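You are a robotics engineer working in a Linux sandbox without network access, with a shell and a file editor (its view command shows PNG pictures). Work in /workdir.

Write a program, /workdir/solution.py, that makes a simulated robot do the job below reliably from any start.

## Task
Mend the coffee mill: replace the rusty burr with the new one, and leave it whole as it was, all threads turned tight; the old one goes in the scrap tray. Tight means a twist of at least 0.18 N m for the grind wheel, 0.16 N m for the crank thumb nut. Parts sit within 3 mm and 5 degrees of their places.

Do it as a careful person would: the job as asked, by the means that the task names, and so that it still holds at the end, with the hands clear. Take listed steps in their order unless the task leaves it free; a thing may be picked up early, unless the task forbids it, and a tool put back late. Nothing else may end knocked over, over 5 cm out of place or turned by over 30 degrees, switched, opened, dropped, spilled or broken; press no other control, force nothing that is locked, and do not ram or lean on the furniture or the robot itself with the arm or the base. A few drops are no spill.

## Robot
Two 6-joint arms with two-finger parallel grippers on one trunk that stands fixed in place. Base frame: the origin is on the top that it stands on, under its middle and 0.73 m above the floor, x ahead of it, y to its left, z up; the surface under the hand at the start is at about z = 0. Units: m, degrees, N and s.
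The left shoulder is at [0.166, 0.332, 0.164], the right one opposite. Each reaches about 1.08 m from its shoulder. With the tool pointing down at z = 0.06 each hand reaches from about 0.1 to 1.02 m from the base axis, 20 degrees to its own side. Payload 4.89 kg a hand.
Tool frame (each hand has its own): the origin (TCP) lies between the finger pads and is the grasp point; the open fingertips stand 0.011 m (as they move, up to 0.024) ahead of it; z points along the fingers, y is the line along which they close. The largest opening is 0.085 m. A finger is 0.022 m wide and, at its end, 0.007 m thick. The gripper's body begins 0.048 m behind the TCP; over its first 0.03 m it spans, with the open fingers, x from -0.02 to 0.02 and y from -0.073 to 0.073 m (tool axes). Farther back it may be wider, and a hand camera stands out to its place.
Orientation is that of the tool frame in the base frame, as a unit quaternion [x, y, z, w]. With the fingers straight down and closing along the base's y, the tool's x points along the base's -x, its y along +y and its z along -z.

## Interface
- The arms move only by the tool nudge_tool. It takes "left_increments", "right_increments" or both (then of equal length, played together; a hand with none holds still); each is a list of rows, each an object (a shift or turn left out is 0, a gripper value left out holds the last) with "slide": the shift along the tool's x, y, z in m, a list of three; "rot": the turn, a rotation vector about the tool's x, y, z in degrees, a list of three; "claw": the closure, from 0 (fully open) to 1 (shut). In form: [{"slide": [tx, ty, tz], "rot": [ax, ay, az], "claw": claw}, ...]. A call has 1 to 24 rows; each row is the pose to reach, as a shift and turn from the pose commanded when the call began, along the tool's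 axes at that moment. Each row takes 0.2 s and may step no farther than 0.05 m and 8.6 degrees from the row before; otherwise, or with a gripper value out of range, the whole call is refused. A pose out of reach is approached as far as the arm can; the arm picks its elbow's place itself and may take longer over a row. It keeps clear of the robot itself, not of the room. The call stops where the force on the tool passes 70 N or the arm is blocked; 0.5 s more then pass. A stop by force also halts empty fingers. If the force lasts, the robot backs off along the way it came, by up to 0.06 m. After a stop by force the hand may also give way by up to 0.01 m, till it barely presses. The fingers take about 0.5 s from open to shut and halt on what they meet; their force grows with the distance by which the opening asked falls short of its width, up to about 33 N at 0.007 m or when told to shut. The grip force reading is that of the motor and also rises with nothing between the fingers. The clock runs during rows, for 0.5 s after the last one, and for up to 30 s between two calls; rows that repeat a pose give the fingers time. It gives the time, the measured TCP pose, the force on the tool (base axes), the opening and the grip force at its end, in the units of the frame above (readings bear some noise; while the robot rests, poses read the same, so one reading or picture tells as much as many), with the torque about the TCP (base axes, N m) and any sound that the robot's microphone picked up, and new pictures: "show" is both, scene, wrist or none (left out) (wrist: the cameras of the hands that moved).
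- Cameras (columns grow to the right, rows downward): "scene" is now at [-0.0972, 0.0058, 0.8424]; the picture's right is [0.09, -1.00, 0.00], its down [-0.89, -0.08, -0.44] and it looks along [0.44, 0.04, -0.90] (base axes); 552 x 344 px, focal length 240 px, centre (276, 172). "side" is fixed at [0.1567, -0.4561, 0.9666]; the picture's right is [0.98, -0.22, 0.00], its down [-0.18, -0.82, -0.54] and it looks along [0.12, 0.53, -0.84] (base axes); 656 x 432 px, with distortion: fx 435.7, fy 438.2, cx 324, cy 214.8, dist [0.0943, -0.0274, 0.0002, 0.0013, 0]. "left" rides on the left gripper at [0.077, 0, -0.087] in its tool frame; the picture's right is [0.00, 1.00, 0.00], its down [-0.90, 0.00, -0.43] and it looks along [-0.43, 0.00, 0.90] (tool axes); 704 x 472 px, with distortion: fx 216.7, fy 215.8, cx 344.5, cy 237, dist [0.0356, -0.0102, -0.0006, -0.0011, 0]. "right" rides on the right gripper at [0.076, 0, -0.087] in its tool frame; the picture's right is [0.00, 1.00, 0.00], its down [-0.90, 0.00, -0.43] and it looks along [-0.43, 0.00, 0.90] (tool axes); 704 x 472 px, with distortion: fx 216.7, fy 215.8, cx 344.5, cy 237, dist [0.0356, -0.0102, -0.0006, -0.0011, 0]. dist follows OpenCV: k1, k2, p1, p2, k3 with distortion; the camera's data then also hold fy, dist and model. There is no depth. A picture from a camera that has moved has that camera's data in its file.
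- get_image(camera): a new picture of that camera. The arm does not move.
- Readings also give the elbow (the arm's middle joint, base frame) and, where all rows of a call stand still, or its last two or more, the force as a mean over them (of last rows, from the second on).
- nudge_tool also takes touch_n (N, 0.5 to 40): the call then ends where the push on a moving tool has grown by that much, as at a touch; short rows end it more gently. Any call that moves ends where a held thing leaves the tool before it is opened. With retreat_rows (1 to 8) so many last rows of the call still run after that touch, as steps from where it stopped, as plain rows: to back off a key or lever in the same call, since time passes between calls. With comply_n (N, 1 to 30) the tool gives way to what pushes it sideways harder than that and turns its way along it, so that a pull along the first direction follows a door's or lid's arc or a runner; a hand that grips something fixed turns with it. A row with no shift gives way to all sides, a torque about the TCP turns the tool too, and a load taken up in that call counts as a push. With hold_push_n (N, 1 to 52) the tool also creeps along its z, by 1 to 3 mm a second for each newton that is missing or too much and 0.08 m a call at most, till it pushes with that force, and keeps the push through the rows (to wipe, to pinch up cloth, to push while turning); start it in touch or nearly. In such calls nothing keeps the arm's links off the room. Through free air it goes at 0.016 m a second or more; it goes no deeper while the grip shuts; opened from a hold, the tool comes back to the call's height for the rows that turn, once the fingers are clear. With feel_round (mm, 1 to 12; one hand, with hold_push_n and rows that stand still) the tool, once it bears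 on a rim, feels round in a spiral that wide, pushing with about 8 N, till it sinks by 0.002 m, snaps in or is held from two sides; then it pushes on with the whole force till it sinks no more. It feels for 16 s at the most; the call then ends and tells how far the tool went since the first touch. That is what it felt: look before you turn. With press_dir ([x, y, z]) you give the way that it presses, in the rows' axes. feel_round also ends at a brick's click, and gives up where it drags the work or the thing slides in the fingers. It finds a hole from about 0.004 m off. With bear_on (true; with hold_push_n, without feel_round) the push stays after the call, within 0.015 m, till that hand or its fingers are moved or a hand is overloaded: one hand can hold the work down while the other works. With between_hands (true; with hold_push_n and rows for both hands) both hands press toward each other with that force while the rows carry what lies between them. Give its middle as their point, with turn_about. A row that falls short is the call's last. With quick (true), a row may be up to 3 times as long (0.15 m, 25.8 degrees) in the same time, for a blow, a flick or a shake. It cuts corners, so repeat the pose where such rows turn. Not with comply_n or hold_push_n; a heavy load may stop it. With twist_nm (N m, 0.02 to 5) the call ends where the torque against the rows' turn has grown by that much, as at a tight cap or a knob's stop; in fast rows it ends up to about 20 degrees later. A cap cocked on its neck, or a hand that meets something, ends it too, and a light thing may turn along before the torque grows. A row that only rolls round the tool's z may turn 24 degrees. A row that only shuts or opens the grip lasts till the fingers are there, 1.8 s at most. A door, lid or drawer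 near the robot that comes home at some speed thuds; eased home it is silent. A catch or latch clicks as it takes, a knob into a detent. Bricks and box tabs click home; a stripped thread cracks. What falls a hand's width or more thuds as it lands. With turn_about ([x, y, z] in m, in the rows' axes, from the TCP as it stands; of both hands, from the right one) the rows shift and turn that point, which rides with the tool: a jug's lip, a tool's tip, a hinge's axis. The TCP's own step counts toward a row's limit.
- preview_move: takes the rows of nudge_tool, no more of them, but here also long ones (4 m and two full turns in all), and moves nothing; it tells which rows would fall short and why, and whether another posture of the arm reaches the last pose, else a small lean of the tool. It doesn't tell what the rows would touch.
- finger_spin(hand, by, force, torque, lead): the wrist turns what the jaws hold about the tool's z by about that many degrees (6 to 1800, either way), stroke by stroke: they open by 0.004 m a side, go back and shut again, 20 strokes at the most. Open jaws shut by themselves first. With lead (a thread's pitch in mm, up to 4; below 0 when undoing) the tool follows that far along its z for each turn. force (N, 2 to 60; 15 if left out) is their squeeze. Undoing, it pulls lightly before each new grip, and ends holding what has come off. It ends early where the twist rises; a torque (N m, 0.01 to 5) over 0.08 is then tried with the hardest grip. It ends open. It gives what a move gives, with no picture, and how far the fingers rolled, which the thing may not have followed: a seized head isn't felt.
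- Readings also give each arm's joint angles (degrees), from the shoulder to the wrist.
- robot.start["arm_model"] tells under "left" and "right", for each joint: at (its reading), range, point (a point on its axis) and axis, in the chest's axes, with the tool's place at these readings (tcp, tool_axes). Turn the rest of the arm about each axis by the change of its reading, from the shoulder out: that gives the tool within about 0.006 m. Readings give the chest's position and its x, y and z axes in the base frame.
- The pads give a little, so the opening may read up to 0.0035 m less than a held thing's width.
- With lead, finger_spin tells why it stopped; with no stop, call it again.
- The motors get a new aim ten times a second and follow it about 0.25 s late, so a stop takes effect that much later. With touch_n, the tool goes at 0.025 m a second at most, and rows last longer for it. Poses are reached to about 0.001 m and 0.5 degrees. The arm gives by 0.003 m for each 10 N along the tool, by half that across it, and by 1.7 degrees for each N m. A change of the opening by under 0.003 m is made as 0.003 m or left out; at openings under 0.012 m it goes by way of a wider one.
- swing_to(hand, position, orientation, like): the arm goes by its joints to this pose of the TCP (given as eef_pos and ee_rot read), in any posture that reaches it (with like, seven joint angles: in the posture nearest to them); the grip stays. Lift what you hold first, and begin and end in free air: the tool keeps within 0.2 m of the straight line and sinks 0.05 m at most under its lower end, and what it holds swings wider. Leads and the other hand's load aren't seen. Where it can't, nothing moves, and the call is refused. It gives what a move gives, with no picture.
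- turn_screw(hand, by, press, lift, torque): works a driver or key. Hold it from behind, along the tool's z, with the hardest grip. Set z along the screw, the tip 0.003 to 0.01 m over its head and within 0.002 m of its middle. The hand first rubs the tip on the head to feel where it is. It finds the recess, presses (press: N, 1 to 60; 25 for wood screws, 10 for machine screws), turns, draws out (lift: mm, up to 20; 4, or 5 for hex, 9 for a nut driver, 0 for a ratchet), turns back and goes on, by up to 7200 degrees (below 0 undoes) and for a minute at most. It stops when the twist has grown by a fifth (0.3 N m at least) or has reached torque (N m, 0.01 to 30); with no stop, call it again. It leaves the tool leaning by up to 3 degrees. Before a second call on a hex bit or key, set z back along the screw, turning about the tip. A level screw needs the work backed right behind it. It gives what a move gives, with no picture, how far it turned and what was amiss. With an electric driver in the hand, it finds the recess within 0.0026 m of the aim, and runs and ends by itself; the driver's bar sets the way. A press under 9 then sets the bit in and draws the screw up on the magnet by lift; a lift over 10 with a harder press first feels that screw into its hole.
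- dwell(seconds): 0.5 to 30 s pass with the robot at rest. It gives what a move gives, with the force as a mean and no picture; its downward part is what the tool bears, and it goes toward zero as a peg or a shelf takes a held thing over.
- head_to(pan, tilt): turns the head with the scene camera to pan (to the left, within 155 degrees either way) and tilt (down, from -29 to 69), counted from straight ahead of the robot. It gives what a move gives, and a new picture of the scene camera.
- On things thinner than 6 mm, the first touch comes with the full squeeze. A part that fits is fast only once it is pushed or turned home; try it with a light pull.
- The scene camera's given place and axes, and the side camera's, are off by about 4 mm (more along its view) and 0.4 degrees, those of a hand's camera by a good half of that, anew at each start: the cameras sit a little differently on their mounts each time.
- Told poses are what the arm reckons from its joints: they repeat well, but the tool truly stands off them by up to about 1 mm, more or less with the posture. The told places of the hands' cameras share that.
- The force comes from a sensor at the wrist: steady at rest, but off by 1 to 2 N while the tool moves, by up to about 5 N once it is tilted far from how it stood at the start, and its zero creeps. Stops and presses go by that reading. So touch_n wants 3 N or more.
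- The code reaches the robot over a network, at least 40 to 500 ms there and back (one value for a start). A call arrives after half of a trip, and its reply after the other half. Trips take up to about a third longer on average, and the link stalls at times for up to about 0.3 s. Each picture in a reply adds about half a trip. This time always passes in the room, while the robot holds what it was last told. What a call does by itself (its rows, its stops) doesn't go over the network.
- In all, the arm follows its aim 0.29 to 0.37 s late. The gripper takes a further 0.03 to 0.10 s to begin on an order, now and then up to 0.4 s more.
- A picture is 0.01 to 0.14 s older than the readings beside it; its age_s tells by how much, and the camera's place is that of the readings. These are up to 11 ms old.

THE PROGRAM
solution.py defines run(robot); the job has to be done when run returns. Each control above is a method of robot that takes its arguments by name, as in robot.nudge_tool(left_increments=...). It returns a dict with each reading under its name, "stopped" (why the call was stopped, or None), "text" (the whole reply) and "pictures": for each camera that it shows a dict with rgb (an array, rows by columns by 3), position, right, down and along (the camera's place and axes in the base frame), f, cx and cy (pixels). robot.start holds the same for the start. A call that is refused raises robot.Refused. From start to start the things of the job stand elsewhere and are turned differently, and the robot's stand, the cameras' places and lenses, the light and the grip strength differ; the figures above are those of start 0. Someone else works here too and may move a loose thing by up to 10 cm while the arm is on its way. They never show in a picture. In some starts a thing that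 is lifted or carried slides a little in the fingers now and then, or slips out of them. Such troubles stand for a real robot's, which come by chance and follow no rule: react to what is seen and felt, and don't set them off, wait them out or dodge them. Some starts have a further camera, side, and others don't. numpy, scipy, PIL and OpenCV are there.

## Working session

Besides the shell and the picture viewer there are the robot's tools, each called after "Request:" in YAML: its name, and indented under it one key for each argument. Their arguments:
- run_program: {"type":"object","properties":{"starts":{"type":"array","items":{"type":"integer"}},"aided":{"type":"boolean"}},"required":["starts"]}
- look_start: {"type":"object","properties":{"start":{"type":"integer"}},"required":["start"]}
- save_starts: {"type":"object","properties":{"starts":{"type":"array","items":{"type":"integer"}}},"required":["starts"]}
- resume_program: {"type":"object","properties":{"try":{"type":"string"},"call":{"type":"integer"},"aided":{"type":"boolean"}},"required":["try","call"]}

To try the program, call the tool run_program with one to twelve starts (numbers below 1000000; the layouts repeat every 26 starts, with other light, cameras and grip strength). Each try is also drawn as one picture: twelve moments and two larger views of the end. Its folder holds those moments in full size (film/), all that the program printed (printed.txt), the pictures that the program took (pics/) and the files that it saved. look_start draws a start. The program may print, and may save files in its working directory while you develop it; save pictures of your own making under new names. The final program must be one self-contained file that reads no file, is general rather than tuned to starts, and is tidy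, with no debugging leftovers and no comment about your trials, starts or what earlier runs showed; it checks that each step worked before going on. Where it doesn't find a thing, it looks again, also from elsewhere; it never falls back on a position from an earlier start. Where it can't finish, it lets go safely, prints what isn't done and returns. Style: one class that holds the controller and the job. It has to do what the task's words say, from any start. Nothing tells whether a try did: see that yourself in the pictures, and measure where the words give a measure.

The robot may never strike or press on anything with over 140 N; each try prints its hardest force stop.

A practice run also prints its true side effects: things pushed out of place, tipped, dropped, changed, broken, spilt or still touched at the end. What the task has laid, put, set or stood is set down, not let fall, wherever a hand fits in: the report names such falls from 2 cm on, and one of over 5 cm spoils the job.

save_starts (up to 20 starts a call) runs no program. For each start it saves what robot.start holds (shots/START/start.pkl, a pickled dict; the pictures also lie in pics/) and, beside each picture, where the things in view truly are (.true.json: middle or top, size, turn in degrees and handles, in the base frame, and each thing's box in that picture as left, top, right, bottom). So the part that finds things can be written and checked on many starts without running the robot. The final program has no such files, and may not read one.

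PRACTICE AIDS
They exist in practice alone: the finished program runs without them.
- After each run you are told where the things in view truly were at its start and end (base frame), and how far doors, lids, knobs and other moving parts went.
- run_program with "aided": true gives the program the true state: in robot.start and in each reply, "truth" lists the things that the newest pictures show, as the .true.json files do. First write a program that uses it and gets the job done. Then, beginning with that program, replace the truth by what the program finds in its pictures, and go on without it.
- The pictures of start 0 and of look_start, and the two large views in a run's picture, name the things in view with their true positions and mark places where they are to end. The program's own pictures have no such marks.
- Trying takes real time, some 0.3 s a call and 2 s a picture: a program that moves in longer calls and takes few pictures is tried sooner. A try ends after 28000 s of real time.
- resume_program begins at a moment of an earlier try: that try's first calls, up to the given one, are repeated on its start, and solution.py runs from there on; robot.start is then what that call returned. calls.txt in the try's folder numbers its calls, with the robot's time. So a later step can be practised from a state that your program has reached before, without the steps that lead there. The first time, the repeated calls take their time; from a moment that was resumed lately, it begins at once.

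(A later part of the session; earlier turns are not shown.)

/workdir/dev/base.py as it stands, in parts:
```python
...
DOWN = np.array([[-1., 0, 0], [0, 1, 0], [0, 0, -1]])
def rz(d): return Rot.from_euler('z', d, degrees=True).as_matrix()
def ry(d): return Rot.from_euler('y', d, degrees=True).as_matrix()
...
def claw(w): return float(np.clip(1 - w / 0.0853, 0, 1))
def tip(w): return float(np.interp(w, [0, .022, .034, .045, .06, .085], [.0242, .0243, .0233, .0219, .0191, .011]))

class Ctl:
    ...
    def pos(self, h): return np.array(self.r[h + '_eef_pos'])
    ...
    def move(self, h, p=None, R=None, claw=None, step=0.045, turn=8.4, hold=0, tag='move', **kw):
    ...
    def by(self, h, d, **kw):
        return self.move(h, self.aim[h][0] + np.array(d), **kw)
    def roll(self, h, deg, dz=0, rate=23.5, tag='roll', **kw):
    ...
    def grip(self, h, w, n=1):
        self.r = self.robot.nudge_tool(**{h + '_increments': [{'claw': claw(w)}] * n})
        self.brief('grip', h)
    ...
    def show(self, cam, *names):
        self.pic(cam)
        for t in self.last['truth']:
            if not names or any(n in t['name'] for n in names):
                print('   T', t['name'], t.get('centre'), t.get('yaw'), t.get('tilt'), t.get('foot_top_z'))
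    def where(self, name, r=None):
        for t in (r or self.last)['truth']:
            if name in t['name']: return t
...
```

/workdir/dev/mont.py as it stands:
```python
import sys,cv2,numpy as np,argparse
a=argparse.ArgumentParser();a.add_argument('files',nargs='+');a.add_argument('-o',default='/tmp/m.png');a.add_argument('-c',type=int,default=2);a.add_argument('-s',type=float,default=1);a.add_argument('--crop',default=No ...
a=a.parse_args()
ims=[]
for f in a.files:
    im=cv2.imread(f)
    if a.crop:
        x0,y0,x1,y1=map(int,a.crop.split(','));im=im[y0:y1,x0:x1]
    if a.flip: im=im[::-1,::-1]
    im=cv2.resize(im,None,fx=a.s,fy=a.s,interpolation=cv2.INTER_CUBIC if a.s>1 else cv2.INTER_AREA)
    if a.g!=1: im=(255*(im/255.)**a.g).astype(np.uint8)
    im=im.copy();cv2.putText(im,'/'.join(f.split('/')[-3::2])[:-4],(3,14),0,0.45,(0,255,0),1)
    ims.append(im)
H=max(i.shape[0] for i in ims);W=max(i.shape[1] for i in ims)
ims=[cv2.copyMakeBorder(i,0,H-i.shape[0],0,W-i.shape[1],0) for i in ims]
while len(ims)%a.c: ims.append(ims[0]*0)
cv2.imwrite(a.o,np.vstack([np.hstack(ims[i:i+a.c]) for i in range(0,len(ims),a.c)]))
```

```bash
cd /workdir; awk 'NR>25' runs/006*/printed.txt | grep -v "^roll\|w3[56]\.\|lean.*w4[056].* g0 " | sed 's/ e\[[^]]*\] lean\[[^]]*\]//' | cut -c1-120 | head -120; ls runs/006*/pics | grep png | tr '\n' ' '
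```

```text
move t60.5 r [0.3674 -0.1796 0.2233] F[0.3 -0.5 -0.1] M[0.08 0 0.02] w22.8 g40 j6 -165
grip t68.0 r [0.3673 -0.1799 0.2233] F[0.6 -0.5 0.1] M[0.03 0.01 -0.01] w23.6 g39 j6 165
move t72.9 r [0.3674 -0.1797 0.2243] F[0.7 -0.3 -6.1] M[0.1 -0.03 0.02] w23.2 g40 j6 -164
   T crank thumb nut [0.367, -0.179, 0.207] 77.0 0 [0.198, 0.215]
move t74.0 r [0.3674 -0.1796 0.2242] F[-0.6 -0.9 0] M[0.11 0.01 0.02] w23.2 g40 j6 -164
grip t80.1 r [0.3676 -0.1797 0.2242] F[-0.3 -0.4 0.6] M[0.01 -0.03 -0.02] w23.6 g40 j6 165
move t85.0 r [0.3675 -0.1795 0.227] F[0 -0.1 -0.9] M[0.02 -0.01 -0.01] w23.6 g40 j6 -165
   T crank thumb nut [0.367, -0.179, 0.21] 47.0 0 [0.201, 0.218]
move t87.5 r [0.3675 -0.1798 0.2674] F[-0.1 -0.2 -1] M[0.01 -0.04 -0.02] w23.6 g40 j6 -165
   T coffee mill body [0.367, -0.179, 0.102] -92.0 0 [0.0, 0.204]
   T new burr [0.259, -0.331, 0.02] -107.0 0 [0.004, 0.035]
   T mill hopper [0.367, -0.179, 0.133] -92.0 0 [0.103, 0.163]
   T lock collar [0.367, -0.179, 0.177] -91.0 0 [0.172, 0.181]
   T mill crank [0.365, -0.23, 0.2] -92.0 4 [0.173, 0.227]
   T grind wheel [0.367, -0.179, 0.168] -90.0 0 [0.163, 0.172]
   T crank thumb nut [0.367, -0.179, 0.25] 47.0 0 [0.242, 0.259]
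   T rusty burr [0.367, -0.179, 0.119] -92.0 0 [0.103, 0.134]
   T cmill scrap None -60.0 None None
   T coffee mill drawer [0.346, -0.178, 0.028] None None None
   T coffee mill leaflet [0.62, 0.079, 0.133] -100.0 0 [0.0, 0.265]
   T blue parts tray [0.259, -0.331, 0.006] -107.0 0 [0.0, 0.012]
move t91.8 r [0.3673 -0.3802 0.2796] F[0.4 -0.2 -0.8] M[0.01 0.05 -0.01] w23.6 g40 j6 -19
   T mill crank [0.365, -0.23, 0.2] -92.0 4 [0.173, 0.227]
   T crank thumb nut [0.368, -0.38, 0.262] -136.0 0 [0.254, 0.271]
move t93.5 r [0.4701 -0.3596 0.2799] F[-0.5 -0.6 -0.1] M[0.1 -0.06 -0.01] w23.6 g39 j6 -10
move t95.4 r [0.4698 -0.3601 0.0401] F[0.3 -0.5 -0.7] M[0.07 0.01 0] w22.8 g40 j6 -10
move t98.0 r [0.4695 -0.36 0.0257] F[0.5 -0.6 0.4] M[0.09 0.03 -0.01] w22.8 g39 j6 -10
     stopped in row 10 (right hand): the force on the tool changed by as much as was asked; the commanded pose now lies 
   T crank thumb nut [0.469, -0.359, 0.009] -145.0 0 [0.0, 0.017]
   T mill crank [0.365, -0.23, 0.2] -92.0 4 [0.173, 0.227]
   T crank thumb nut [0.469, -0.359, 0.009] -145.0 0 [0.0, 0.017]
   T mill crank [0.365, -0.23, 0.2] -92.0 4 [0.173, 0.227]
   T crank thumb nut [0.469, -0.359, 0.009] -145.0 0 [0.0, 0.017]
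grip t110.0 r [0.3676 -0.1798 0.2078] F[-0.8 -0.6 0.7] M[0.1 0 0.01] w20.4 g40 j6 111
   T mill crank [0.365, -0.23, 0.201] -92.0 4 [0.174, 0.227]
   T crank thumb nut [0.469, -0.359, 0.009] -145.0 0 [0.0, 0.017]
move t112.8 r [0.3673 -0.1798 0.2473] F[0 -0.4 -1.2] M[0.11 -0.01 -0.01] w20.4 g40 j6 111
   T mill crank [0.365, -0.229, 0.24] -92.0 4 [0.214, 0.267]
   T crank thumb nut [0.469, -0.359, 0.009] -145.0 0 [0.0, 0.017]
   T mill crank [0.365, -0.229, 0.24] -92.0 4 [0.214, 0.267]
   T crank thumb nut [0.469, -0.359, 0.009] -145.0 0 [0.0, 0.017]
move t115.1 r [0.3993 -0.4198 0.2597] F[0 -0.3 -1.2] M[0.09 -0.01 -0.01] w20.4 g40 j6 70
move t117.0 r [0.3987 -0.4193 0.0505] F[0.2 -0.6 -0.7] M[0.13 0.01 0.01] w20.4 g40 j6 70
   T mill crank [0.397, -0.469, 0.044] -92.0 4 [0.017, 0.07]
   T crank thumb nut [0.469, -0.359, 0.009] -145.0 0 [0.0, 0.017]
move t120.8 r [0.3997 -0.4202 0.0259] F[0.1 -0.6 0.3] M[0.11 -0.05 0.01] w20.4 g40 j6 70
     stopped in row 15 (right hand): the force on the tool changed by as much as was asked; the commanded pose now lies 
   T mill crank [0.398, -0.469, 0.023] -92.0 0 [0.0, 0.045]
   T crank thumb nut [0.469, -0.359, 0.009] -145.0 0 [0.0, 0.017]
   T mill crank [0.398, -0.469, 0.023] -92.0 0 [0.0, 0.045]
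   T crank thumb nut [0.469, -0.359, 0.009] -145.0 0 [0.0, 0.017]
   T lock collar [0.367, -0.179, 0.177] -91.0 0 [0.172, 0.181]
grip t131.8 r [0.3676 -0.18 0.1981] F[-0.2 -0.2 0.5] M[0.08 -0.05 0.01] w23.2 g40 j6 18
move t134.5 r [0.3674 -0.1801 0.2474] F[-0.5 -0.5 -0.7] M[0.08 -0.06 -0.02] w23.2 g40 j6 18
   T lock collar [0.367, -0.179, 0.226] -91.0 0 [0.221, 0.23]
   T lock collar [0.367, -0.179, 0.226] -91.0 0 [0.221, 0.23]
move t136.4 r [0.4696 -0.2805 0.2799] F[-0.4 -0.5 -0.3] M[0.07 -0.08 -0.01] w23.2 g40 j6 1
move t138.4 r [0.4687 -0.28 0.0395] F[-0.4 -0.2 -0.2] M[0.03 -0.06 0] w23.2 g40 j6 1
move t140.6 r [0.4692 -0.2801 0.0284] F[0.1 -0.5 0.6] M[0.06 -0.03 0] w23.2 g40 j6 1
     stopped in row 8 (right hand): the force on the tool changed by as much as was asked; the commanded pose now lies o
   T lock collar [0.468, -0.279, 0.005] -90.0 0 [0.0, 0.009]
   T grind wheel [0.367, -0.179, 0.168] -90.0 0 [0.163, 0.172]
grip t152.3 r [0.3674 -0.18 0.1883] F[0.1 -0.4 0.1] M[0.02 -0.03 0.02] w34.0 g39 j6 165
move t157.2 r [0.3673 -0.1799 0.1899] F[0.5 -0.7 -2.8] M[0.13 -0.03 0.02] w34.0 g40 j6 -165
   T grind wheel [0.367, -0.179, 0.169] -121.0 0 [0.164, 0.173]
move t158.3 r [0.3673 -0.1799 0.1899] F[-0.8 -1.2 2.6] M[0.12 0 0.02] w34.0 g40 j6 -165
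grip t164.9 r [0.3671 -0.18 0.1887] F[-0.3 -0.9 0.4] M[0.06 -0.06 -0.04] w33.5 g40 j6 165
move t169.9 r [0.367 -0.18 0.1901] F[0.8 0 -5.8] M[0.02 -0.03 -0.04] w33.5 g40 j6 -165
   T grind wheel [0.367, -0.179, 0.17] -150.0 0 [0.166, 0.175]
move t171.0 r [0.367 -0.18 0.1901] F[-0.5 -0.7 0.1] M[0.06 -0.02 -0.03] w33.5 g40 j6 -165
grip t177.7 r [0.3669 -0.1802 0.19] F[-0.2 -0.2 0] M[0.04 -0.07 -0.01] w32.4 g39 j6 165
move t182.5 r [0.367 -0.1801 0.1915] F[-2.7 -0.7 -1.9] M[0.13 -0.02 -0.05] w32.4 g39 j6 -165
   T grind wheel [0.367, -0.179, 0.172] -177.0 0 [0.167, 0.176]
move t183.9 r [0.3665 -0.1804 0.1912] F[-2.7 -1.7 -1.1] M[0.02 -0.04 0] w32.4 g40 j6 -165
     stopped in row 2 (right hand): the force on the tool changed by as much as was asked; the commanded pose now lies o
   T coffee mill body [0.366, -0.18, 0.102] -92.0 0 [0.0, 0.204]
   T new burr [0.259, -0.331, 0.02] -107.0 0 [0.004, 0.035]
   T mill hopper [0.366, -0.18, 0.133] -92.0 0 [0.103, 0.163]
   T lock collar [0.468, -0.279, 0.005] -90.0 0 [0.0, 0.009]
   T mill crank [0.398, -0.469, 0.023] -92.0 0 [0.0, 0.045]
   T grind wheel [0.366, -0.18, 0.172] -177.0 0 [0.167, 0.176]
   T crank thumb nut [0.469, -0.359, 0.009] -145.0 0 [0.0, 0.017]
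   T rusty burr [0.366, -0.18, 0.119] -92.0 0 [0.103, 0.134]
   T cmill scrap None -60.0 None None
   T coffee mill drawer [0.346, -0.179, 0.028] None None None
   T blue parts tray [0.259, -0.331, 0.006] -107.0 0 [0.0, 0.012]
   T coffee mill leaflet [0.62, 0.079, 0.133] -100.0 0 [0.0, 0.265]
000_left.png 000_right.png 000_scene.png 000_side.png 033_right.png 043_right.png 052_right.png 054_left.png 058_left.png 065_right.png 069_right.png 073_left.png 075_left.png 077_left.png 078_right.png 082_right.png 084_right.png 088_right.png 091_right.png 096_left.png 097_right.png 104_right.png 108_right.png 115_right.png 123_right.png 131_right.png 133_left.png 
```

```bash
cd /workdir; P=runs/006_start4/pics; python3 dev/mont.py $P/054_left.png $P/075_left.png $P/077_left.png $P/096_left.png $P/069_right.png $P/078_right.png $P/097_right.png $P/108_right.png --flip -s 2.2 --crop 265,120,425,320 -c 4 -g 0.6 -o /tmp/m.png
```

```text
(no output)
```

View /tmp/m.png

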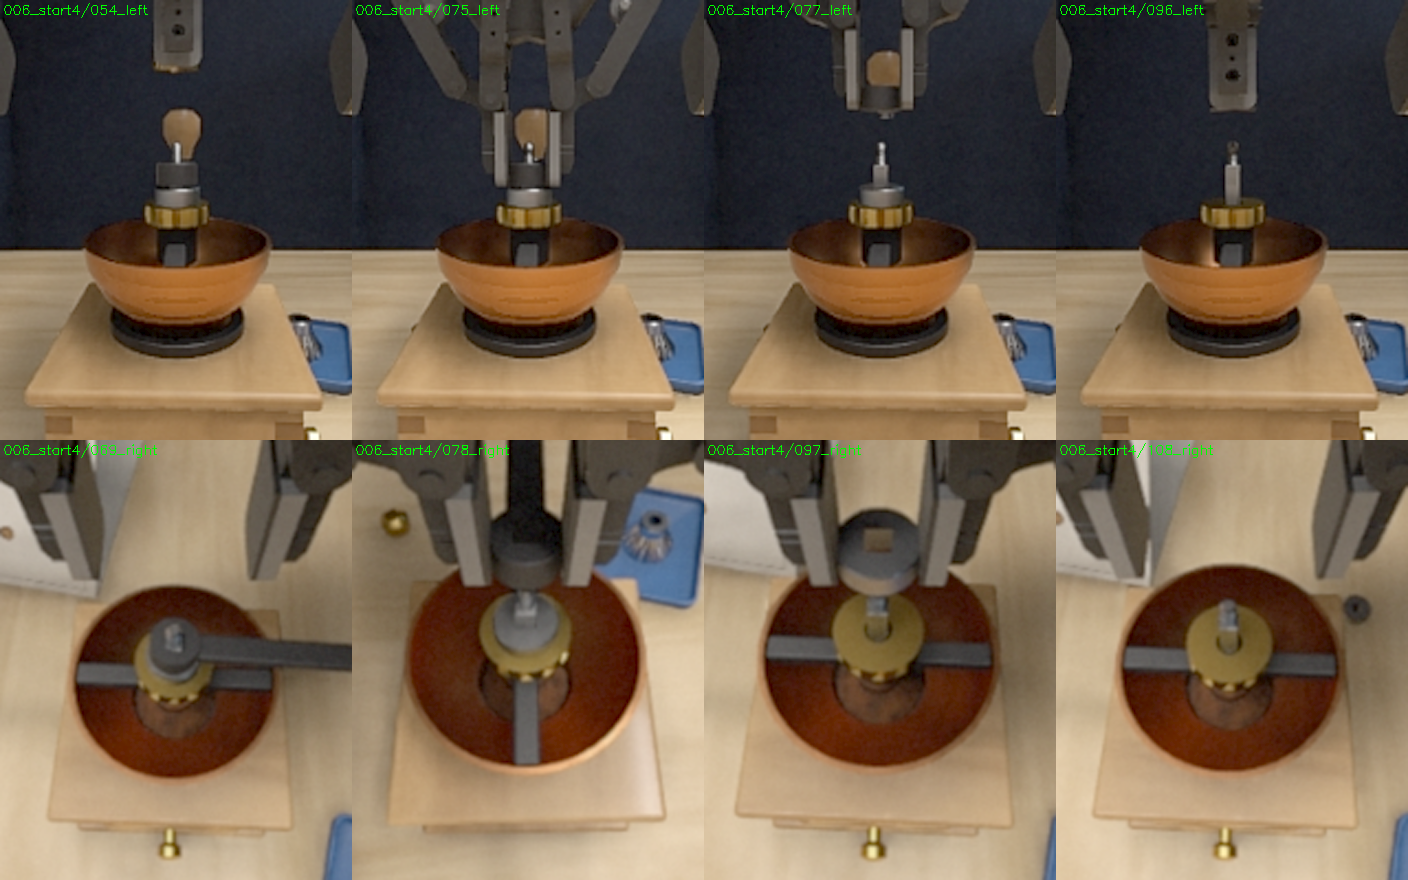

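```bash
cd /workdir; tail -8 runs/006*/calls.txt; cat > dev/e5.py <<'E'
def run(robot):
    c = Ctl(robot)
    h='right'
    c.show(h,'body')
    t = c.where('mill body')
    m = np.array(t['centre']); m[2]=0
    yaw = t['yaw']
    c.grip(h, 0.046)
    c.move(h, m+[0,0,0.191], rz(15-165)@DOWN if False else None)
    for i in range(10):
        c.roll(h, 165 - c.r['right_joint angles'][6])
        c.grip(h, 0)
        c.roll(h, -330, -0.0012)
        p = c.aim[h][0]
        c.by(h, [0,0,0.006], step=0.002, touch_n=3, tag='test')
        c.show(h, 'wheel', 'body')
        if not c.r['stopped']: break
        c.move(h, p)
        c.grip(h, 0.046)
    c.by(h, [0,0,0.05], step=0.005, touch_n=8)
    c.show('left','wheel')
    c.roll(h, 165)
    c.move(h, [0.47,-0.20,0.28], DOWN)
    c.move(h, [0.49,-0.20,0.28], DOWN)
    c.move(h, [0.54,-0.28,0.28], DOWN)
    c.move(h, [0.54,-0.28,0.04], DOWN)
    c.move(h, [0.54,-0.28,0.015], step=0.002, touch_n=3)
    c.grip(h, 0.046)
    c.by(h, [0,0,0.04])
    c.show(h,'wheel')
    c.move(h, [0.54,-0.28,0.28], DOWN, claw=claw(0.036))
    c.move(h, m+[0.0,0,0.26], DOWN)
    c.show(h,'hopper')
    Rc = rz(yaw) @ DOWN
    c.move(h, m+[0,0,0.26], Rc)
    c.move(h, m+[0,0,0.150+tip(0.022)], step=0.02)
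    c.grip(h, 0)
    c.show('left','hopper')
    c.by(h, [0,0,0.11], step=0.005, touch_n=6)
    c.show('left','hopper','body')
    c.show(h,'hopper')
    c.move(h, [0.56,-0.42,0.29])
    c.move(h, [0.56,-0.42,0.085])
    c.move(h, [0.56,-0.42,0.05], step=0.002, touch_n=3)
    c.grip(h, 0.036)
    c.by(h, [0,0,0.06])
    c.show(h,'hopper')
    c.move(h, [0.56,-0.42,0.29], DOWN)
    c.move(h, m+[0.0,0,0.26], DOWN)
    c.show(h,'burr')
    c.move('left', m+[0,0.11,0.17])
    c.show('left','burr')
    c.move('left', m+[0,0.08,0.24])
    c.show('left','burr')
E
cat dev/base.py dev/e5.py > solution.py
```

```text
101 172.2 s nudge_tool
102 175.9 s nudge_tool
103 177.7 s nudge_tool
104 181.4 s nudge_tool
105 182.5 s nudge_tool
106 182.7 s get_image
107 183.9 s nudge_tool
108 184.0 s get_image
```

Request:
resume_program:
  try: "006_start4"
  call: 108
  aided: true

```text
start 4: the program ran to its end; ended at 282 s after 63 calls; force stops 0; side effects: none; picture: runs/007_start4/film.png
truly, at the start (base frame, m): coffee mill body middle [0.368, -0.18, 0.102], turned -93.0 degrees; new burr middle [0.259, -0.331, 0.02], turned -107.0 degrees; mill hopper middle [0.368, -0.18, 0.133], turned -93.0 degrees; lock collar middle [0.368, -0.18, 0.176], turned -93.0 degrees; mill crank middle [0.366, -0.23, 0.203], turned -93.0 degrees; grind wheel middle [0.368, -0.18, 0.168], turned -93.0 degrees; crank thumb nut middle [0.368, -0.18, 0.201], turned -93.0 degrees; rusty burr middle [0.368, -0.18, 0.119], turned -93.0 degrees; cmill scrap top [0.274, 0.375, 0.004], turned -60.0 degrees; coffee mill leaflet middle [0.62, 0.079, 0.133], turned -100.0 degrees
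truly, at the end (base frame, m): coffee mill body middle [0.366, -0.18, 0.102], turned -92.0 degrees; new burr middle [0.259, -0.331, 0.02], turned -107.0 degrees; mill hopper middle [0.559, -0.42, 0.03], turned -91.0 degrees; lock collar middle [0.468, -0.279, 0.005], turned -90.0 degrees; mill crank middle [0.398, -0.469, 0.023], turned -92.0 degrees; grind wheel middle [0.541, -0.28, 0.005], turned -144.0 degrees; crank thumb nut middle [0.469, -0.359, 0.009], turned -145.0 degrees; rusty burr middle [0.366, -0.18, 0.119], turned -92.0 degrees; cmill scrap top [0.274, 0.375, 0.004], turned -60.0 degrees; coffee mill drawer middle [0.346, -0.179, 0.028], slid to 0.0 (shut 0.0, open 0.06); blue parts tray middle [0.259, -0.331, 0.006], turned -107.0 degrees; coffee mill leaflet middle [0.62, 0.079, 0.133], turned -100.0 degrees
truly, parts that move: coffee mill drawer slides from 0 (shut) to 60 (open) mm: 0 at the start, 0 to 0 on the way, 0 at the end
0.16 0.03 -0.01] w35.6 g0 j6 18
   T mill hopper [0.366, -0.18, 0.133] -92.0 0 [0.103, 0.163]
move t256.7 r [0.3666 -0.1801 0.2597] e[0.6 -0.1 -0.3] lean[0.2 0.1] F[0.5 -0.7 -0.2] M[0.1 0.05 -0.01] w35.6 g0 j6 110
move t258.4 r [0.3669 -0.1801 0.1745] e[0.9 -0.1 0.2] lean[0.1 0.1] F[0.1 -0.5 0.1] M[0.06 0 0] w35.6 g0 j6 110
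grip t259.6 r [0.3665 -0.1801 0.1745] e[0.5 -0.1 0.2] lean[0.2 0.1] F[-0.7 -0.9 0.9] M[0.12 0.02 -0.01] w22.0 g40 j6 110
   T mill hopper [0.366, -0.18, 0.133] -92.0 0 [0.103, 0.163]
move t265.1 r [0.3673 -0.18 0.2844] e[1.3 0.0 0.1] lean[0.2 0.1] F[-0.1 -0.7 -2.8] M[0.11 -0.04 -0.02] w22.0 g40 j6 110
   T coffee mill body [0.366, -0.18, 0.102] -92.0 0 [0.0, 0.204]
   T mill hopper [0.367, -0.18, 0.243] -92.0 0 [0.213, 0.273]
   T mill hopper [0.367, -0.18, 0.243] -92.0 0 [0.213, 0.273]
move t267.6 r [0.5591 -0.4218 0.2898] e[-0.9 -1.8 -0.2] lean[0.2 -0.0] F[0.3 -0.5 -2.4] M[0.05 0.03 -0.01] w22.0 g40 j6 76
move t269.4 r [0.5596 -0.421 0.0846] e[-0.4 -1.0 -0.4] lean[0.2 -0.0] F[0 -0.4 -1.8] M[0.06 -0.01 0.01] w22.0 g40 j6 77
move t271.6 r [0.5592 -0.4208 0.074] e[-0.8 -0.8 0.0] lean[0.2 -0.0] F[-0.2 -1 -2] M[0.14 -0.03 -0.01] w22.0 g40 j6 77
     stopped in row 8 (right hand): the force on the tool changed by as much as was asked; the commanded pose now lies on the row's line, as far along as the tool got
grip t272.8 r [0.5593 -0.4208 0.0741] e[-0.7 -0.8 0.1] lean[0.2 -0.0] F[-0.1 -0.9 -0.1] M[0.12 -0.02 -0.01] w36.4 g0 j6 77
move t274.0 r [0.5591 -0.4208 0.1338] e[-0.9 -0.8 -0.2] lean[0.2 -0.0] F[-0.1 -0.9 -0.5] M[0.13 -0.03 -0.02] w36.4 g0 j6 77
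   T mill hopper [0.559, -0.42, 0.03] -91.0 0 [0.0, 0.06]
move t277.1 r [0.5589 -0.421 0.2904] e[-1.1 -1.0 0.4] lean[-0.1 -0.1] F[-0.4 -0.5 -0.5] M[0.08 -0.07 -0.01] w36.4 g0 j6 -15
move t279.4 r [0.3666 -0.1794 0.2606] e[0.6 0.6 0.6] lean[0.1 -0.0] F[0.1 -0.5 -0.2] M[0.09 0.01 -0.01] w36.4 g0 j6 18
   T new burr [0.259, -0.331, 0.02] -107.0 0 [0.004, 0.035]
   T rusty burr [0.366, -0.18, 0.119] -92.0 0 [0.103, 0.134]
move t280.7 l [0.3658 -0.0699 0.1695] e[-0.2 0.1 -0.5] lean[0.2 -46.9] F[3.3 2.9 2.8] M[0.03 0.22 -0.35] w85.3 g0 j6 -50
   T new burr [0.259, -0.331, 0.02] -107.0 0 [0.004, 0.035]
   T rusty burr [0.366, -0.18, 0.119] -92.0 0 [0.103, 0.134]
move t282.2 l [0.3658 -0.0999 0.2403] e[-0.2 0.1 0.3] lean[0.2 -46.9] F[3.1 3.4 2.3] M[-0.06 0.19 -0.34] w85.3 g0 j6 -46
   T new burr [0.259, -0.331, 0.02] -107.0 0 [0.004, 0.035]
   T rusty burr [0.366, -0.18, 0.119] -92.0 0 [0.103, 0.134]
```

```bash
cd /workdir; grep -v "^roll\|stopped in" runs/007*/printed.txt | sed 's/ lean\[[^]]*\]//' | cut -c1-120 | head -120; ls runs/007*/pics | grep png | tr '\n' ' '
```

```text
   T coffee mill body [0.366, -0.18, 0.102] -92.0 0 [0.0, 0.204]
grip t185.4 r [0.3679 -0.1803 0.1913] e[1.3 0.0 0.4] F[0 -0.3 -0.2] M[0.05 -0.03 -0.01] w45.6 g0 j6 -165
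move t186.3 r [0.3668 -0.1804 0.1912] e[0.8 -0.4 0.2] F[0 -0.5 -0.1] M[0.1 -0.03 0] w45.6 g0 j6 -165
grip t191.2 r [0.3672 -0.1805 0.1913] e[1.2 -0.5 0.3] F[-0.3 -0.6 -0.1] M[0.05 -0.07 -0.02] w33.2 g40 j6 165
test t196.2 r [0.3668 -0.1801 0.1927] e[0.8 -0.1 0.0] F[-0.2 -0.7 -0.3] M[0.07 -0.01 0] w32.4 g40 j6 -165
   T coffee mill body [0.366, -0.18, 0.102] -92.0 0 [0.0, 0.204]
   T grind wheel [0.366, -0.18, 0.173] 147.0 0 [0.168, 0.178]
move t197.4 r [0.3668 -0.1801 0.1927] e[0.8 -0.1 0.5] F[0.1 -0.7 -0.2] M[0.08 -0.01 -0.01] w32.4 g40 j6 -165
grip t198.5 r [0.3668 -0.18 0.1927] e[0.8 -0.0 0.5] F[0 -0.7 -0.2] M[0.1 0 -0.01] w45.6 g0 j6 -165
grip t203.8 r [0.3669 -0.18 0.1926] e[0.9 -0.0 0.4] F[-0.5 -0.1 -0.1] M[0.04 -0.01 0.01] w33.2 g40 j6 165
test t208.8 r [0.3669 -0.1804 0.1939] e[0.9 -0.4 0.0] F[-0.1 -0.7 -0.6] M[0.09 0.02 -0.01] w32.4 g40 j6 -165
   T coffee mill body [0.366, -0.18, 0.102] -92.0 0 [0.0, 0.204]
   T grind wheel [0.366, -0.18, 0.174] 112.0 0 [0.17, 0.179]
move t210.1 r [0.3669 -0.1804 0.1939] e[0.9 -0.4 0.5] F[0.1 -0.6 -0.3] M[0.08 0.02 0] w32.4 g40 j6 -165
grip t211.2 r [0.3669 -0.1804 0.1938] e[0.9 -0.4 0.4] F[-0.1 -0.5 -0.4] M[0.07 -0.04 -0.01] w45.6 g0 j6 -165
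grip t216.7 r [0.367 -0.1803 0.1939] e[1.0 -0.3 0.5] F[0 -0.3 0.6] M[0.09 -0.01 -0.01] w33.2 g40 j6 165
test t221.8 r [0.3668 -0.1802 0.1953] e[0.8 -0.2 0.0] F[-1.1 -0.7 -0.7] M[0.04 -0.08 0.03] w32.4 g40 j6 -165
   T coffee mill body [0.366, -0.18, 0.102] -92.0 0 [0.0, 0.204]
   T grind wheel [0.366, -0.18, 0.176] 76.0 0 [0.171, 0.18]
move t222.9 r [0.3668 -0.1802 0.1953] e[0.8 -0.2 0.7] F[-1.3 -1.2 2.1] M[0.11 -0.05 0.03] w32.4 g40 j6 -165
grip t224.0 r [0.3668 -0.1801 0.1943] e[0.8 -0.1 -0.3] F[0.1 -0.8 -0.1] M[0.12 0.01 -0.01] w45.6 g0 j6 -165
grip t228.9 r [0.3672 -0.1802 0.1955] e[1.2 -0.2 0.9] F[-0.6 -0.7 2.3] M[0.12 0.02 0] w33.2 g40 j6 165
test t234.2 r [0.3665 -0.1801 0.2018] e[0.5 -0.1 0.0] F[0 -0.6 -0.8] M[0.09 -0.03 -0.02] w32.4 g40 j6 -165
   T coffee mill body [0.366, -0.18, 0.102] -92.0 0 [0.0, 0.204]
   T grind wheel [0.366, -0.18, 0.182] 40.0 0 [0.177, 0.187]
move t237.1 r [0.3672 -0.1801 0.2519] e[1.2 -0.1 0.1] F[0 -0.7 -1.1] M[0.11 -0.02 -0.03] w32.4 g40 j6 -165
   T grind wheel [0.367, -0.18, 0.232] 40.0 0 [0.228, 0.237]
move t240.9 r [0.4711 -0.2007 0.2807] e[1.1 -0.7 0.7] F[-0.1 -0.6 -0.8] M[0.06 -0.03 -0.01] w32.4 g40 j6 12
move t241.9 r [0.4911 -0.2008 0.2803] e[1.1 -0.8 0.3] F[-0.2 -0.3 -1.1] M[0.05 -0.05 0] w32.4 g39 j6 11
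move t243.2 r [0.5403 -0.2813 0.2794] e[0.3 -1.3 -0.6] F[-0.1 -0.7 -0.8] M[0.08 -0.02 -0.02] w32.4 g39 j6 1
move t245.1 r [0.5404 -0.281 0.0398] e[0.4 -1.0 -0.2] F[-0.1 -0.6 -0.4] M[0.09 -0.02 0] w32.4 g39 j6 1
move t247.8 r [0.5407 -0.2811 0.0243] e[0.7 -1.1 0.0] F[0 -0.7 0.4] M[0.09 -0.05 0.01] w32.4 g40 j6 1
grip t249.0 r [0.5407 -0.2811 0.0243] e[0.7 -1.1 0.0] F[-0.2 -0.7 0.1] M[0.09 -0.05 0] w45.6 g0 j6 1
move t249.9 r [0.5403 -0.281 0.0646] e[0.3 -1.0 0.3] F[0.3 -0.5 -0.4] M[0.07 0.04 -0.02] w45.6 g0 j6 1
   T grind wheel [0.541, -0.28, 0.005] -144.0 0 [0.0, 0.009]
move t251.8 r [0.5395 -0.2811 0.2801] e[-0.5 -1.1 0.1] F[-0.5 -0.8 -0.7] M[0.11 -0.09 -0.03] w35.6 g0 j6 1
move t253.6 r [0.3661 -0.1799 0.26] e[0.1 0.1 0.0] F[0.1 -0.9 0.2] M[0.16 0.03 -0.01] w35.6 g0 j6 18
   T mill hopper [0.366, -0.18, 0.133] -92.0 0 [0.103, 0.163]
move t256.7 r [0.3666 -0.1801 0.2597] e[0.6 -0.1 -0.3] F[0.5 -0.7 -0.2] M[0.1 0.05 -0.01] w35.6 g0 j6 110
move t258.4 r [0.3669 -0.1801 0.1745] e[0.9 -0.1 0.2] F[0.1 -0.5 0.1] M[0.06 0 0] w35.6 g0 j6 110
grip t259.6 r [0.3665 -0.1801 0.1745] e[0.5 -0.1 0.2] F[-0.7 -0.9 0.9] M[0.12 0.02 -0.01] w22.0 g40 j6 110
   T mill hopper [0.366, -0.18, 0.133] -92.0 0 [0.103, 0.163]
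move t265.1 r [0.3673 -0.18 0.2844] e[1.3 0.0 0.1] F[-0.1 -0.7 -2.8] M[0.11 -0.04 -0.02] w22.0 g40 j6 110
   T coffee mill body [0.366, -0.18, 0.102] -92.0 0 [0.0, 0.204]
   T mill hopper [0.367, -0.18, 0.243] -92.0 0 [0.213, 0.273]
   T mill hopper [0.367, -0.18, 0.243] -92.0 0 [0.213, 0.273]
move t267.6 r [0.5591 -0.4218 0.2898] e[-0.9 -1.8 -0.2] F[0.3 -0.5 -2.4] M[0.05 0.03 -0.01] w22.0 g40 j6 76
move t269.4 r [0.5596 -0.421 0.0846] e[-0.4 -1.0 -0.4] F[0 -0.4 -1.8] M[0.06 -0.01 0.01] w22.0 g40 j6 77
move t271.6 r [0.5592 -0.4208 0.074] e[-0.8 -0.8 0.0] F[-0.2 -1 -2] M[0.14 -0.03 -0.01] w22.0 g40 j6 77
grip t272.8 r [0.5593 -0.4208 0.0741] e[-0.7 -0.8 0.1] F[-0.1 -0.9 -0.1] M[0.12 -0.02 -0.01] w36.4 g0 j6 77
move t274.0 r [0.5591 -0.4208 0.1338] e[-0.9 -0.8 -0.2] F[-0.1 -0.9 -0.5] M[0.13 -0.03 -0.02] w36.4 g0 j6 77
   T mill hopper [0.559, -0.42, 0.03] -91.0 0 [0.0, 0.06]
move t277.1 r [0.5589 -0.421 0.2904] e[-1.1 -1.0 0.4] F[-0.4 -0.5 -0.5] M[0.08 -0.07 -0.01] w36.4 g0 j6 -15
move t279.4 r [0.3666 -0.1794 0.2606] e[0.6 0.6 0.6] F[0.1 -0.5 -0.2] M[0.09 0.01 -0.01] w36.4 g0 j6 18
   T new burr [0.259, -0.331, 0.02] -107.0 0 [0.004, 0.035]
   T rusty burr [0.366, -0.18, 0.119] -92.0 0 [0.103, 0.134]
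move t280.7 l [0.3658 -0.0699 0.1695] e[-0.2 0.1 -0.5] F[3.3 2.9 2.8] M[0.03 0.22 -0.35] w85.3 g0 j6 -50
   T new burr [0.259, -0.331, 0.02] -107.0 0 [0.004, 0.035]
   T rusty burr [0.366, -0.18, 0.119] -92.0 0 [0.103, 0.134]
move t282.2 l [0.3658 -0.0999 0.2403] e[-0.2 0.1 0.3] F[3.1 3.4 2.3] M[-0.06 0.19 -0.34] w85.3 g0 j6 -46
   T new burr [0.259, -0.331, 0.02] -107.0 0 [0.004, 0.035]
   T rusty burr [0.366, -0.18, 0.119] -92.0 0 [0.103, 0.134]
134_left.png 135_right.png 144_right.png 152_right.png 160_right.png 168_right.png 170_left.png 180_right.png 183_right.png 188_left.png 190_left.png 191_right.png 198_right.png 201_right.png 203_left.png 205_left.png 
```

```bash
cd /workdir; P=runs/007_start4/pics; python3 dev/mont.py $P/170_left.png $P/190_left.png $P/203_left.png $P/205_left.png $P/183_right.png $P/191_right.png $P/201_right.png $P/198_right.png --flip -s 2.2 --crop 265,120,425,330 -c 4 -g 0.6 -o /tmp/m.png; tail -3 runs/007*/calls.txt
```

```text
169 280.8 s get_image
170 282.2 s nudge_tool
171 282.3 s get_image
```

View /tmp/m.png

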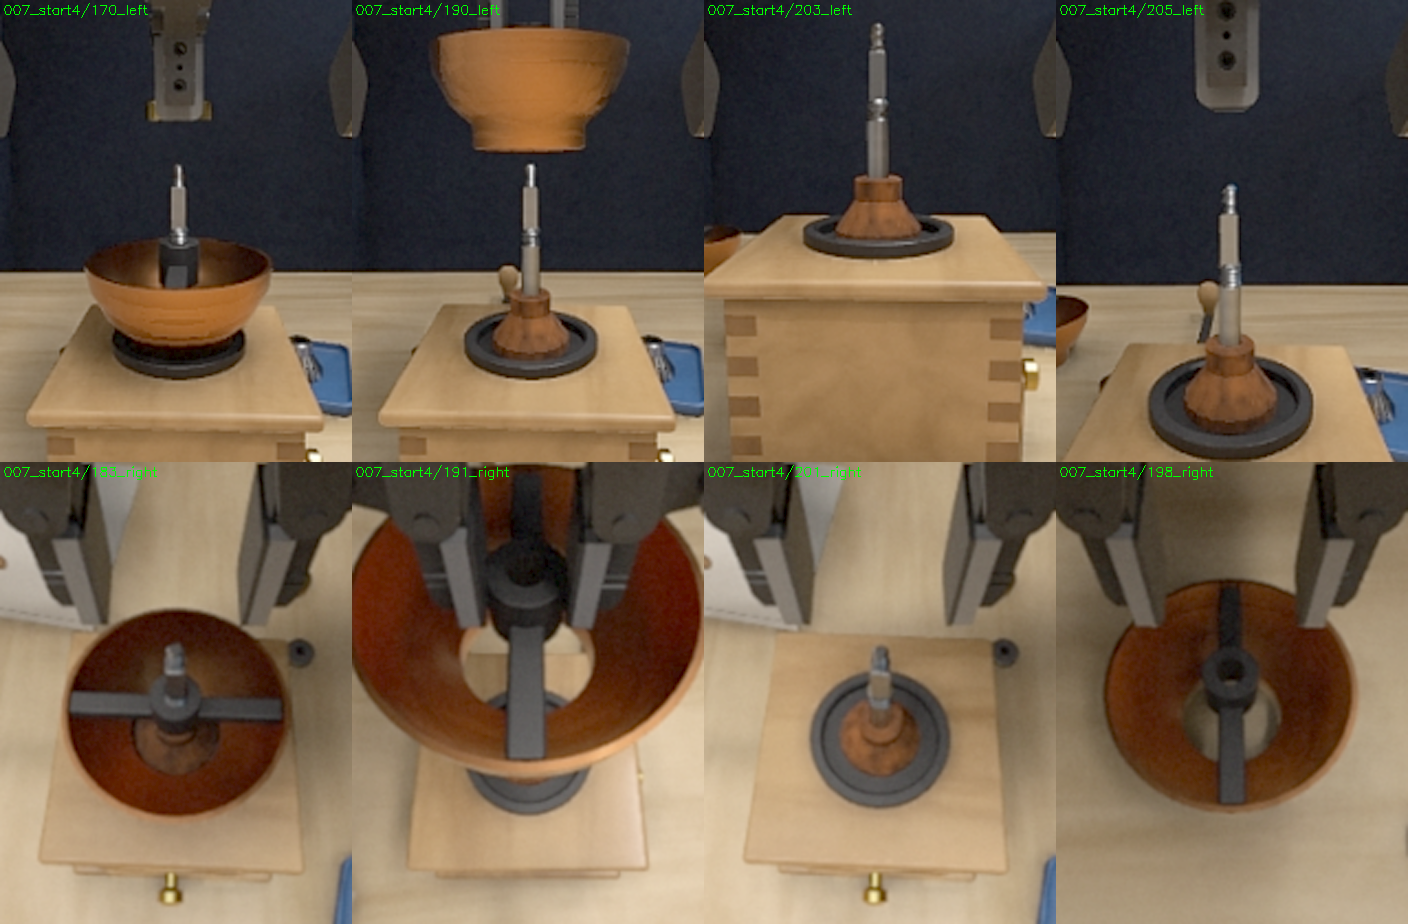

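```bash
cd /workdir; cat > dev/e6.py <<'E'
def T(yaw, tilt=0): return rz(yaw) @ ry(tilt) @ DOWN
def at(g, R, back): return np.array(g) - R[:, 2] * back
def run(robot):
    c = Ctl(robot)
    h='right'
    c.show(h,'body')
    t = c.where('mill body')
    m = np.array(t['centre']); m[2]=0
    c.move(h, [0.5,-0.45,0.33], DOWN)
    c.move('left', m+[0,0.15,0.3])
    R = T(-60, 30)
    c.move('left', m+[0,0.0,0.28], R, claw=claw(0.04))
    g = m+[0,0,0.130]
    c.move('left', at(g+[0,0,0.1], R, 0.018), R)
    c.move('left', at(g, R, 0.018), R, step=0.01, touch_n=8)
    c.show('left','rusty')
    c.grip('left', 0)
    c.show('left','rusty')
    c.by('left', [0,0,0.115], step=0.005, touch_n=6)
    c.show('left','rusty', 'body')
    R = T(-12, 30)
    c.move('left', at([0.274,0.375,0.26], R, 0.018), R)
    c.move('left', at([0.274,0.375,0.05], R, 0.018), R)
    c.by('left', [0,0,-0.04], step=0.003, touch_n=3)
    c.grip('left', 0.04)
    c.by('left', [0,0,0.2])
    c.show('left','rusty')
    c.move('left', [0.4,0.3,0.3], DOWN)
    Rl = rz(-90) @ ry(-55) @ DOWN
    c.move('left', m+[0,0.25,0.33], Rl)
    c.move('left', m+[0,0.14,0.22], Rl, claw=0)
    # new burr
    g = np.array([0.259,-0.331,0.031])
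    R = T(0, 30)
    c.move(h, at(g+[0,0,0.2], R, 0.018), R, claw=claw(0.04))
    c.move(h, at(g+[0,0,0.03], R, 0.018), R)
    c.show(h,'new')
    c.move(h, at(g, R, 0.018), R, step=0.01, touch_n=8)
    c.grip(h, 0)
    c.show(h,'new')
    c.by(h, [0,0,0.22])
    c.show(h,'new')
    R = T(20, 30)
    c.move(h, at(m+[0,0,0.24], R, 0.018), R)
    c.show(h,'new','body')
    c.show('left','new')
    for d in ((0.002,0),(0.001,0),(0,0)):
        c.move(h, at(m+[d[0],d[1],0.24], R, 0.018), R)
        c.by(h, [0,0,-0.115], step=0.005, touch_n=4, tag='ins')
        c.show('left','new','body')
        if c.pos(h)[2] < 0.15 and d != (0,0):
            c.by(h, [0,0,0.11], step=0.005)
    c.grip(h, 0.04)
    c.by(h, [0,0,0.12])
    c.show('left','new','body')
E
cat dev/base.py dev/e6.py > solution.py
```

```text
(no output)
```

Request:
resume_program:
  try: "007_start4"
  call: 171
  aided: true

```text
start 4: the program ran to its end; ended at 360 s after 45 calls; force stops 0; side effects: none; picture: runs/008_start4/film.png
truly, at the start (base frame, m): coffee mill body middle [0.368, -0.18, 0.102], turned -93.0 degrees; new burr middle [0.259, -0.331, 0.02], turned -107.0 degrees; mill hopper middle [0.368, -0.18, 0.133], turned -93.0 degrees; lock collar middle [0.368, -0.18, 0.176], turned -93.0 degrees; mill crank middle [0.366, -0.23, 0.203], turned -93.0 degrees; grind wheel middle [0.368, -0.18, 0.168], turned -93.0 degrees; crank thumb nut middle [0.368, -0.18, 0.201], turned -93.0 degrees; rusty burr middle [0.368, -0.18, 0.119], turned -93.0 degrees; cmill scrap top [0.274, 0.375, 0.004], turned -60.0 degrees; coffee mill leaflet middle [0.62, 0.079, 0.133], turned -100.0 degrees
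truly, at the end (base frame, m): coffee mill body middle [0.366, -0.179, 0.102], turned -92.0 degrees; new burr middle [0.367, -0.179, 0.119], turned -81.0 degrees; mill hopper middle [0.559, -0.42, 0.03], turned -92.0 degrees; mill crank middle [0.398, -0.469, 0.023], turned -92.0 degrees; grind wheel middle [0.455, -0.246, 0.005], turned 53.0 degrees; crank thumb nut middle [0.469, -0.359, 0.009], turned -145.0 degrees; rusty burr middle [0.273, 0.374, 0.02], turned -48.0 degrees; cmill scrap top [0.274, 0.375, 0.004], turned -60.0 degrees; coffee mill drawer middle [0.346, -0.179, 0.028], slid to 0.0 (shut 0.0, open 0.06); coffee mill leaflet middle [0.62, 0.079, 0.133], turned -100.0 degrees; blue parts tray middle [0.259, -0.331, 0.006], turned -107.0 degrees
truly, parts that move: coffee mill drawer slides from 0 (shut) to 60 (open) mm: 0 at the start, 0 to 0 on the way, 0 at the end
 1.2 -1.1] lean[-26.8 -9.4] F[-1.1 -0.7 -2.3] M[0.06 -0.12 -0.01] w20.8 g40 j6 -1
   T coffee mill body [0.366, -0.18, 0.102] -92.0 0 [0.0, 0.204]
   T new burr [0.366, -0.179, 0.228] -88.0 0 [0.212, 0.243]
   T new burr [0.365, -0.179, 0.227] -88.0 0 [0.211, 0.243]
move t331.4 r [0.3772 -0.1758 0.2549] e[0.7 1.1 -0.7] lean[-26.8 -9.8] F[-1 -0.3 -2] M[0.01 -0.13 -0.01] w20.8 g40 j6 -1
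ins t336.9 r [0.3772 -0.1759 0.1454] e[0.7 1.0 0.0] lean[-26.8 -9.8] F[-0.3 -0.5 0.2] M[0.04 -0.05 -0.02] w20.8 g40 j6 -1
     stopped in row 23 (right hand): the force on the tool changed by as much as was asked; the commanded pose now lies on the row's line, as far along as the tool got
   T coffee mill body [0.367, -0.179, 0.102] -92.0 0 [0.0, 0.204]
   T new burr [0.367, -0.179, 0.119] -88.0 0 [0.103, 0.134]
move t342.4 r [0.3769 -0.1768 0.2556] e[0.4 0.1 0.2] lean[-26.7 -9.8] F[-0.9 -0.4 -2.7] M[0.02 -0.06 -0.02] w20.8 g40 j6 -1
move t343.3 r [0.3769 -0.1767 0.2555] e[1.4 0.2 -0.1] lean[-26.8 -9.8] F[-0.6 -0.5 -2.9] M[0.04 -0.02 -0.04] w20.8 g40 j6 -1
ins t348.9 r [0.3769 -0.1764 0.1457] e[1.4 0.5 0.0] lean[-26.8 -9.8] F[-0.6 0 0.2] M[0.02 -0.1 0.01] w20.8 g40 j6 -1
     stopped in row 23 (right hand): the force on the tool changed by as much as was asked; the commanded pose now lies on the row's line, as far along as the tool got
   T coffee mill body [0.367, -0.179, 0.102] -92.0 0 [0.0, 0.204]
   T new burr [0.366, -0.179, 0.119] -88.0 0 [0.103, 0.134]
move t354.3 r [0.3769 -0.177 0.2553] e[1.4 -0.1 -0.4] lean[-26.7 -9.8] F[-0.9 -0.4 -2.4] M[0.02 -0.07 -0.02] w20.8 g40 j6 -1
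move t355.2 r [0.3757 -0.1767 0.2561] e[1.2 0.2 0.5] lean[-26.8 -9.8] F[-0.7 -0.3 -2.3] M[0.01 -0.06 -0.02] w20.8 g40 j6 -1
ins t357.1 r [0.3748 -0.1765 0.2334] e[0.3 0.4 0.0] lean[-26.7 -9.8] F[0.2 -0.4 -1.8] M[-0.03 -0.12 0.02] w20.8 g40 j6 -1
     stopped in row 7 (right hand): the force on the tool changed by as much as was asked; the commanded pose now lies on the row's line, as far along as the tool got
   T coffee mill body [0.367, -0.179, 0.102] -92.0 0 [0.0, 0.204]
   T new burr [0.365, -0.179, 0.206] -88.0 0 [0.191, 0.222]
grip t358.4 r [0.3748 -0.1765 0.2334] e[0.3 0.4 0.0] lean[-26.7 -9.8] F[-0.7 -0.1 -1.1] M[-0.02 -0.04 0.01] w39.6 g0 j6 -1
move t359.8 r [0.3751 -0.1763 0.353] e[0.6 0.6 -0.4] lean[-26.6 -9.7] F[-0.7 -0.5 -1.2] M[0.04 -0.04 -0.03] w39.6 g0 j6 -1
   T coffee mill body [0.366, -0.179, 0.102] -92.0 0 [0.0, 0.204]
   T new burr [0.367, -0.179, 0.119] -81.0 0 [0.103, 0.134]
```

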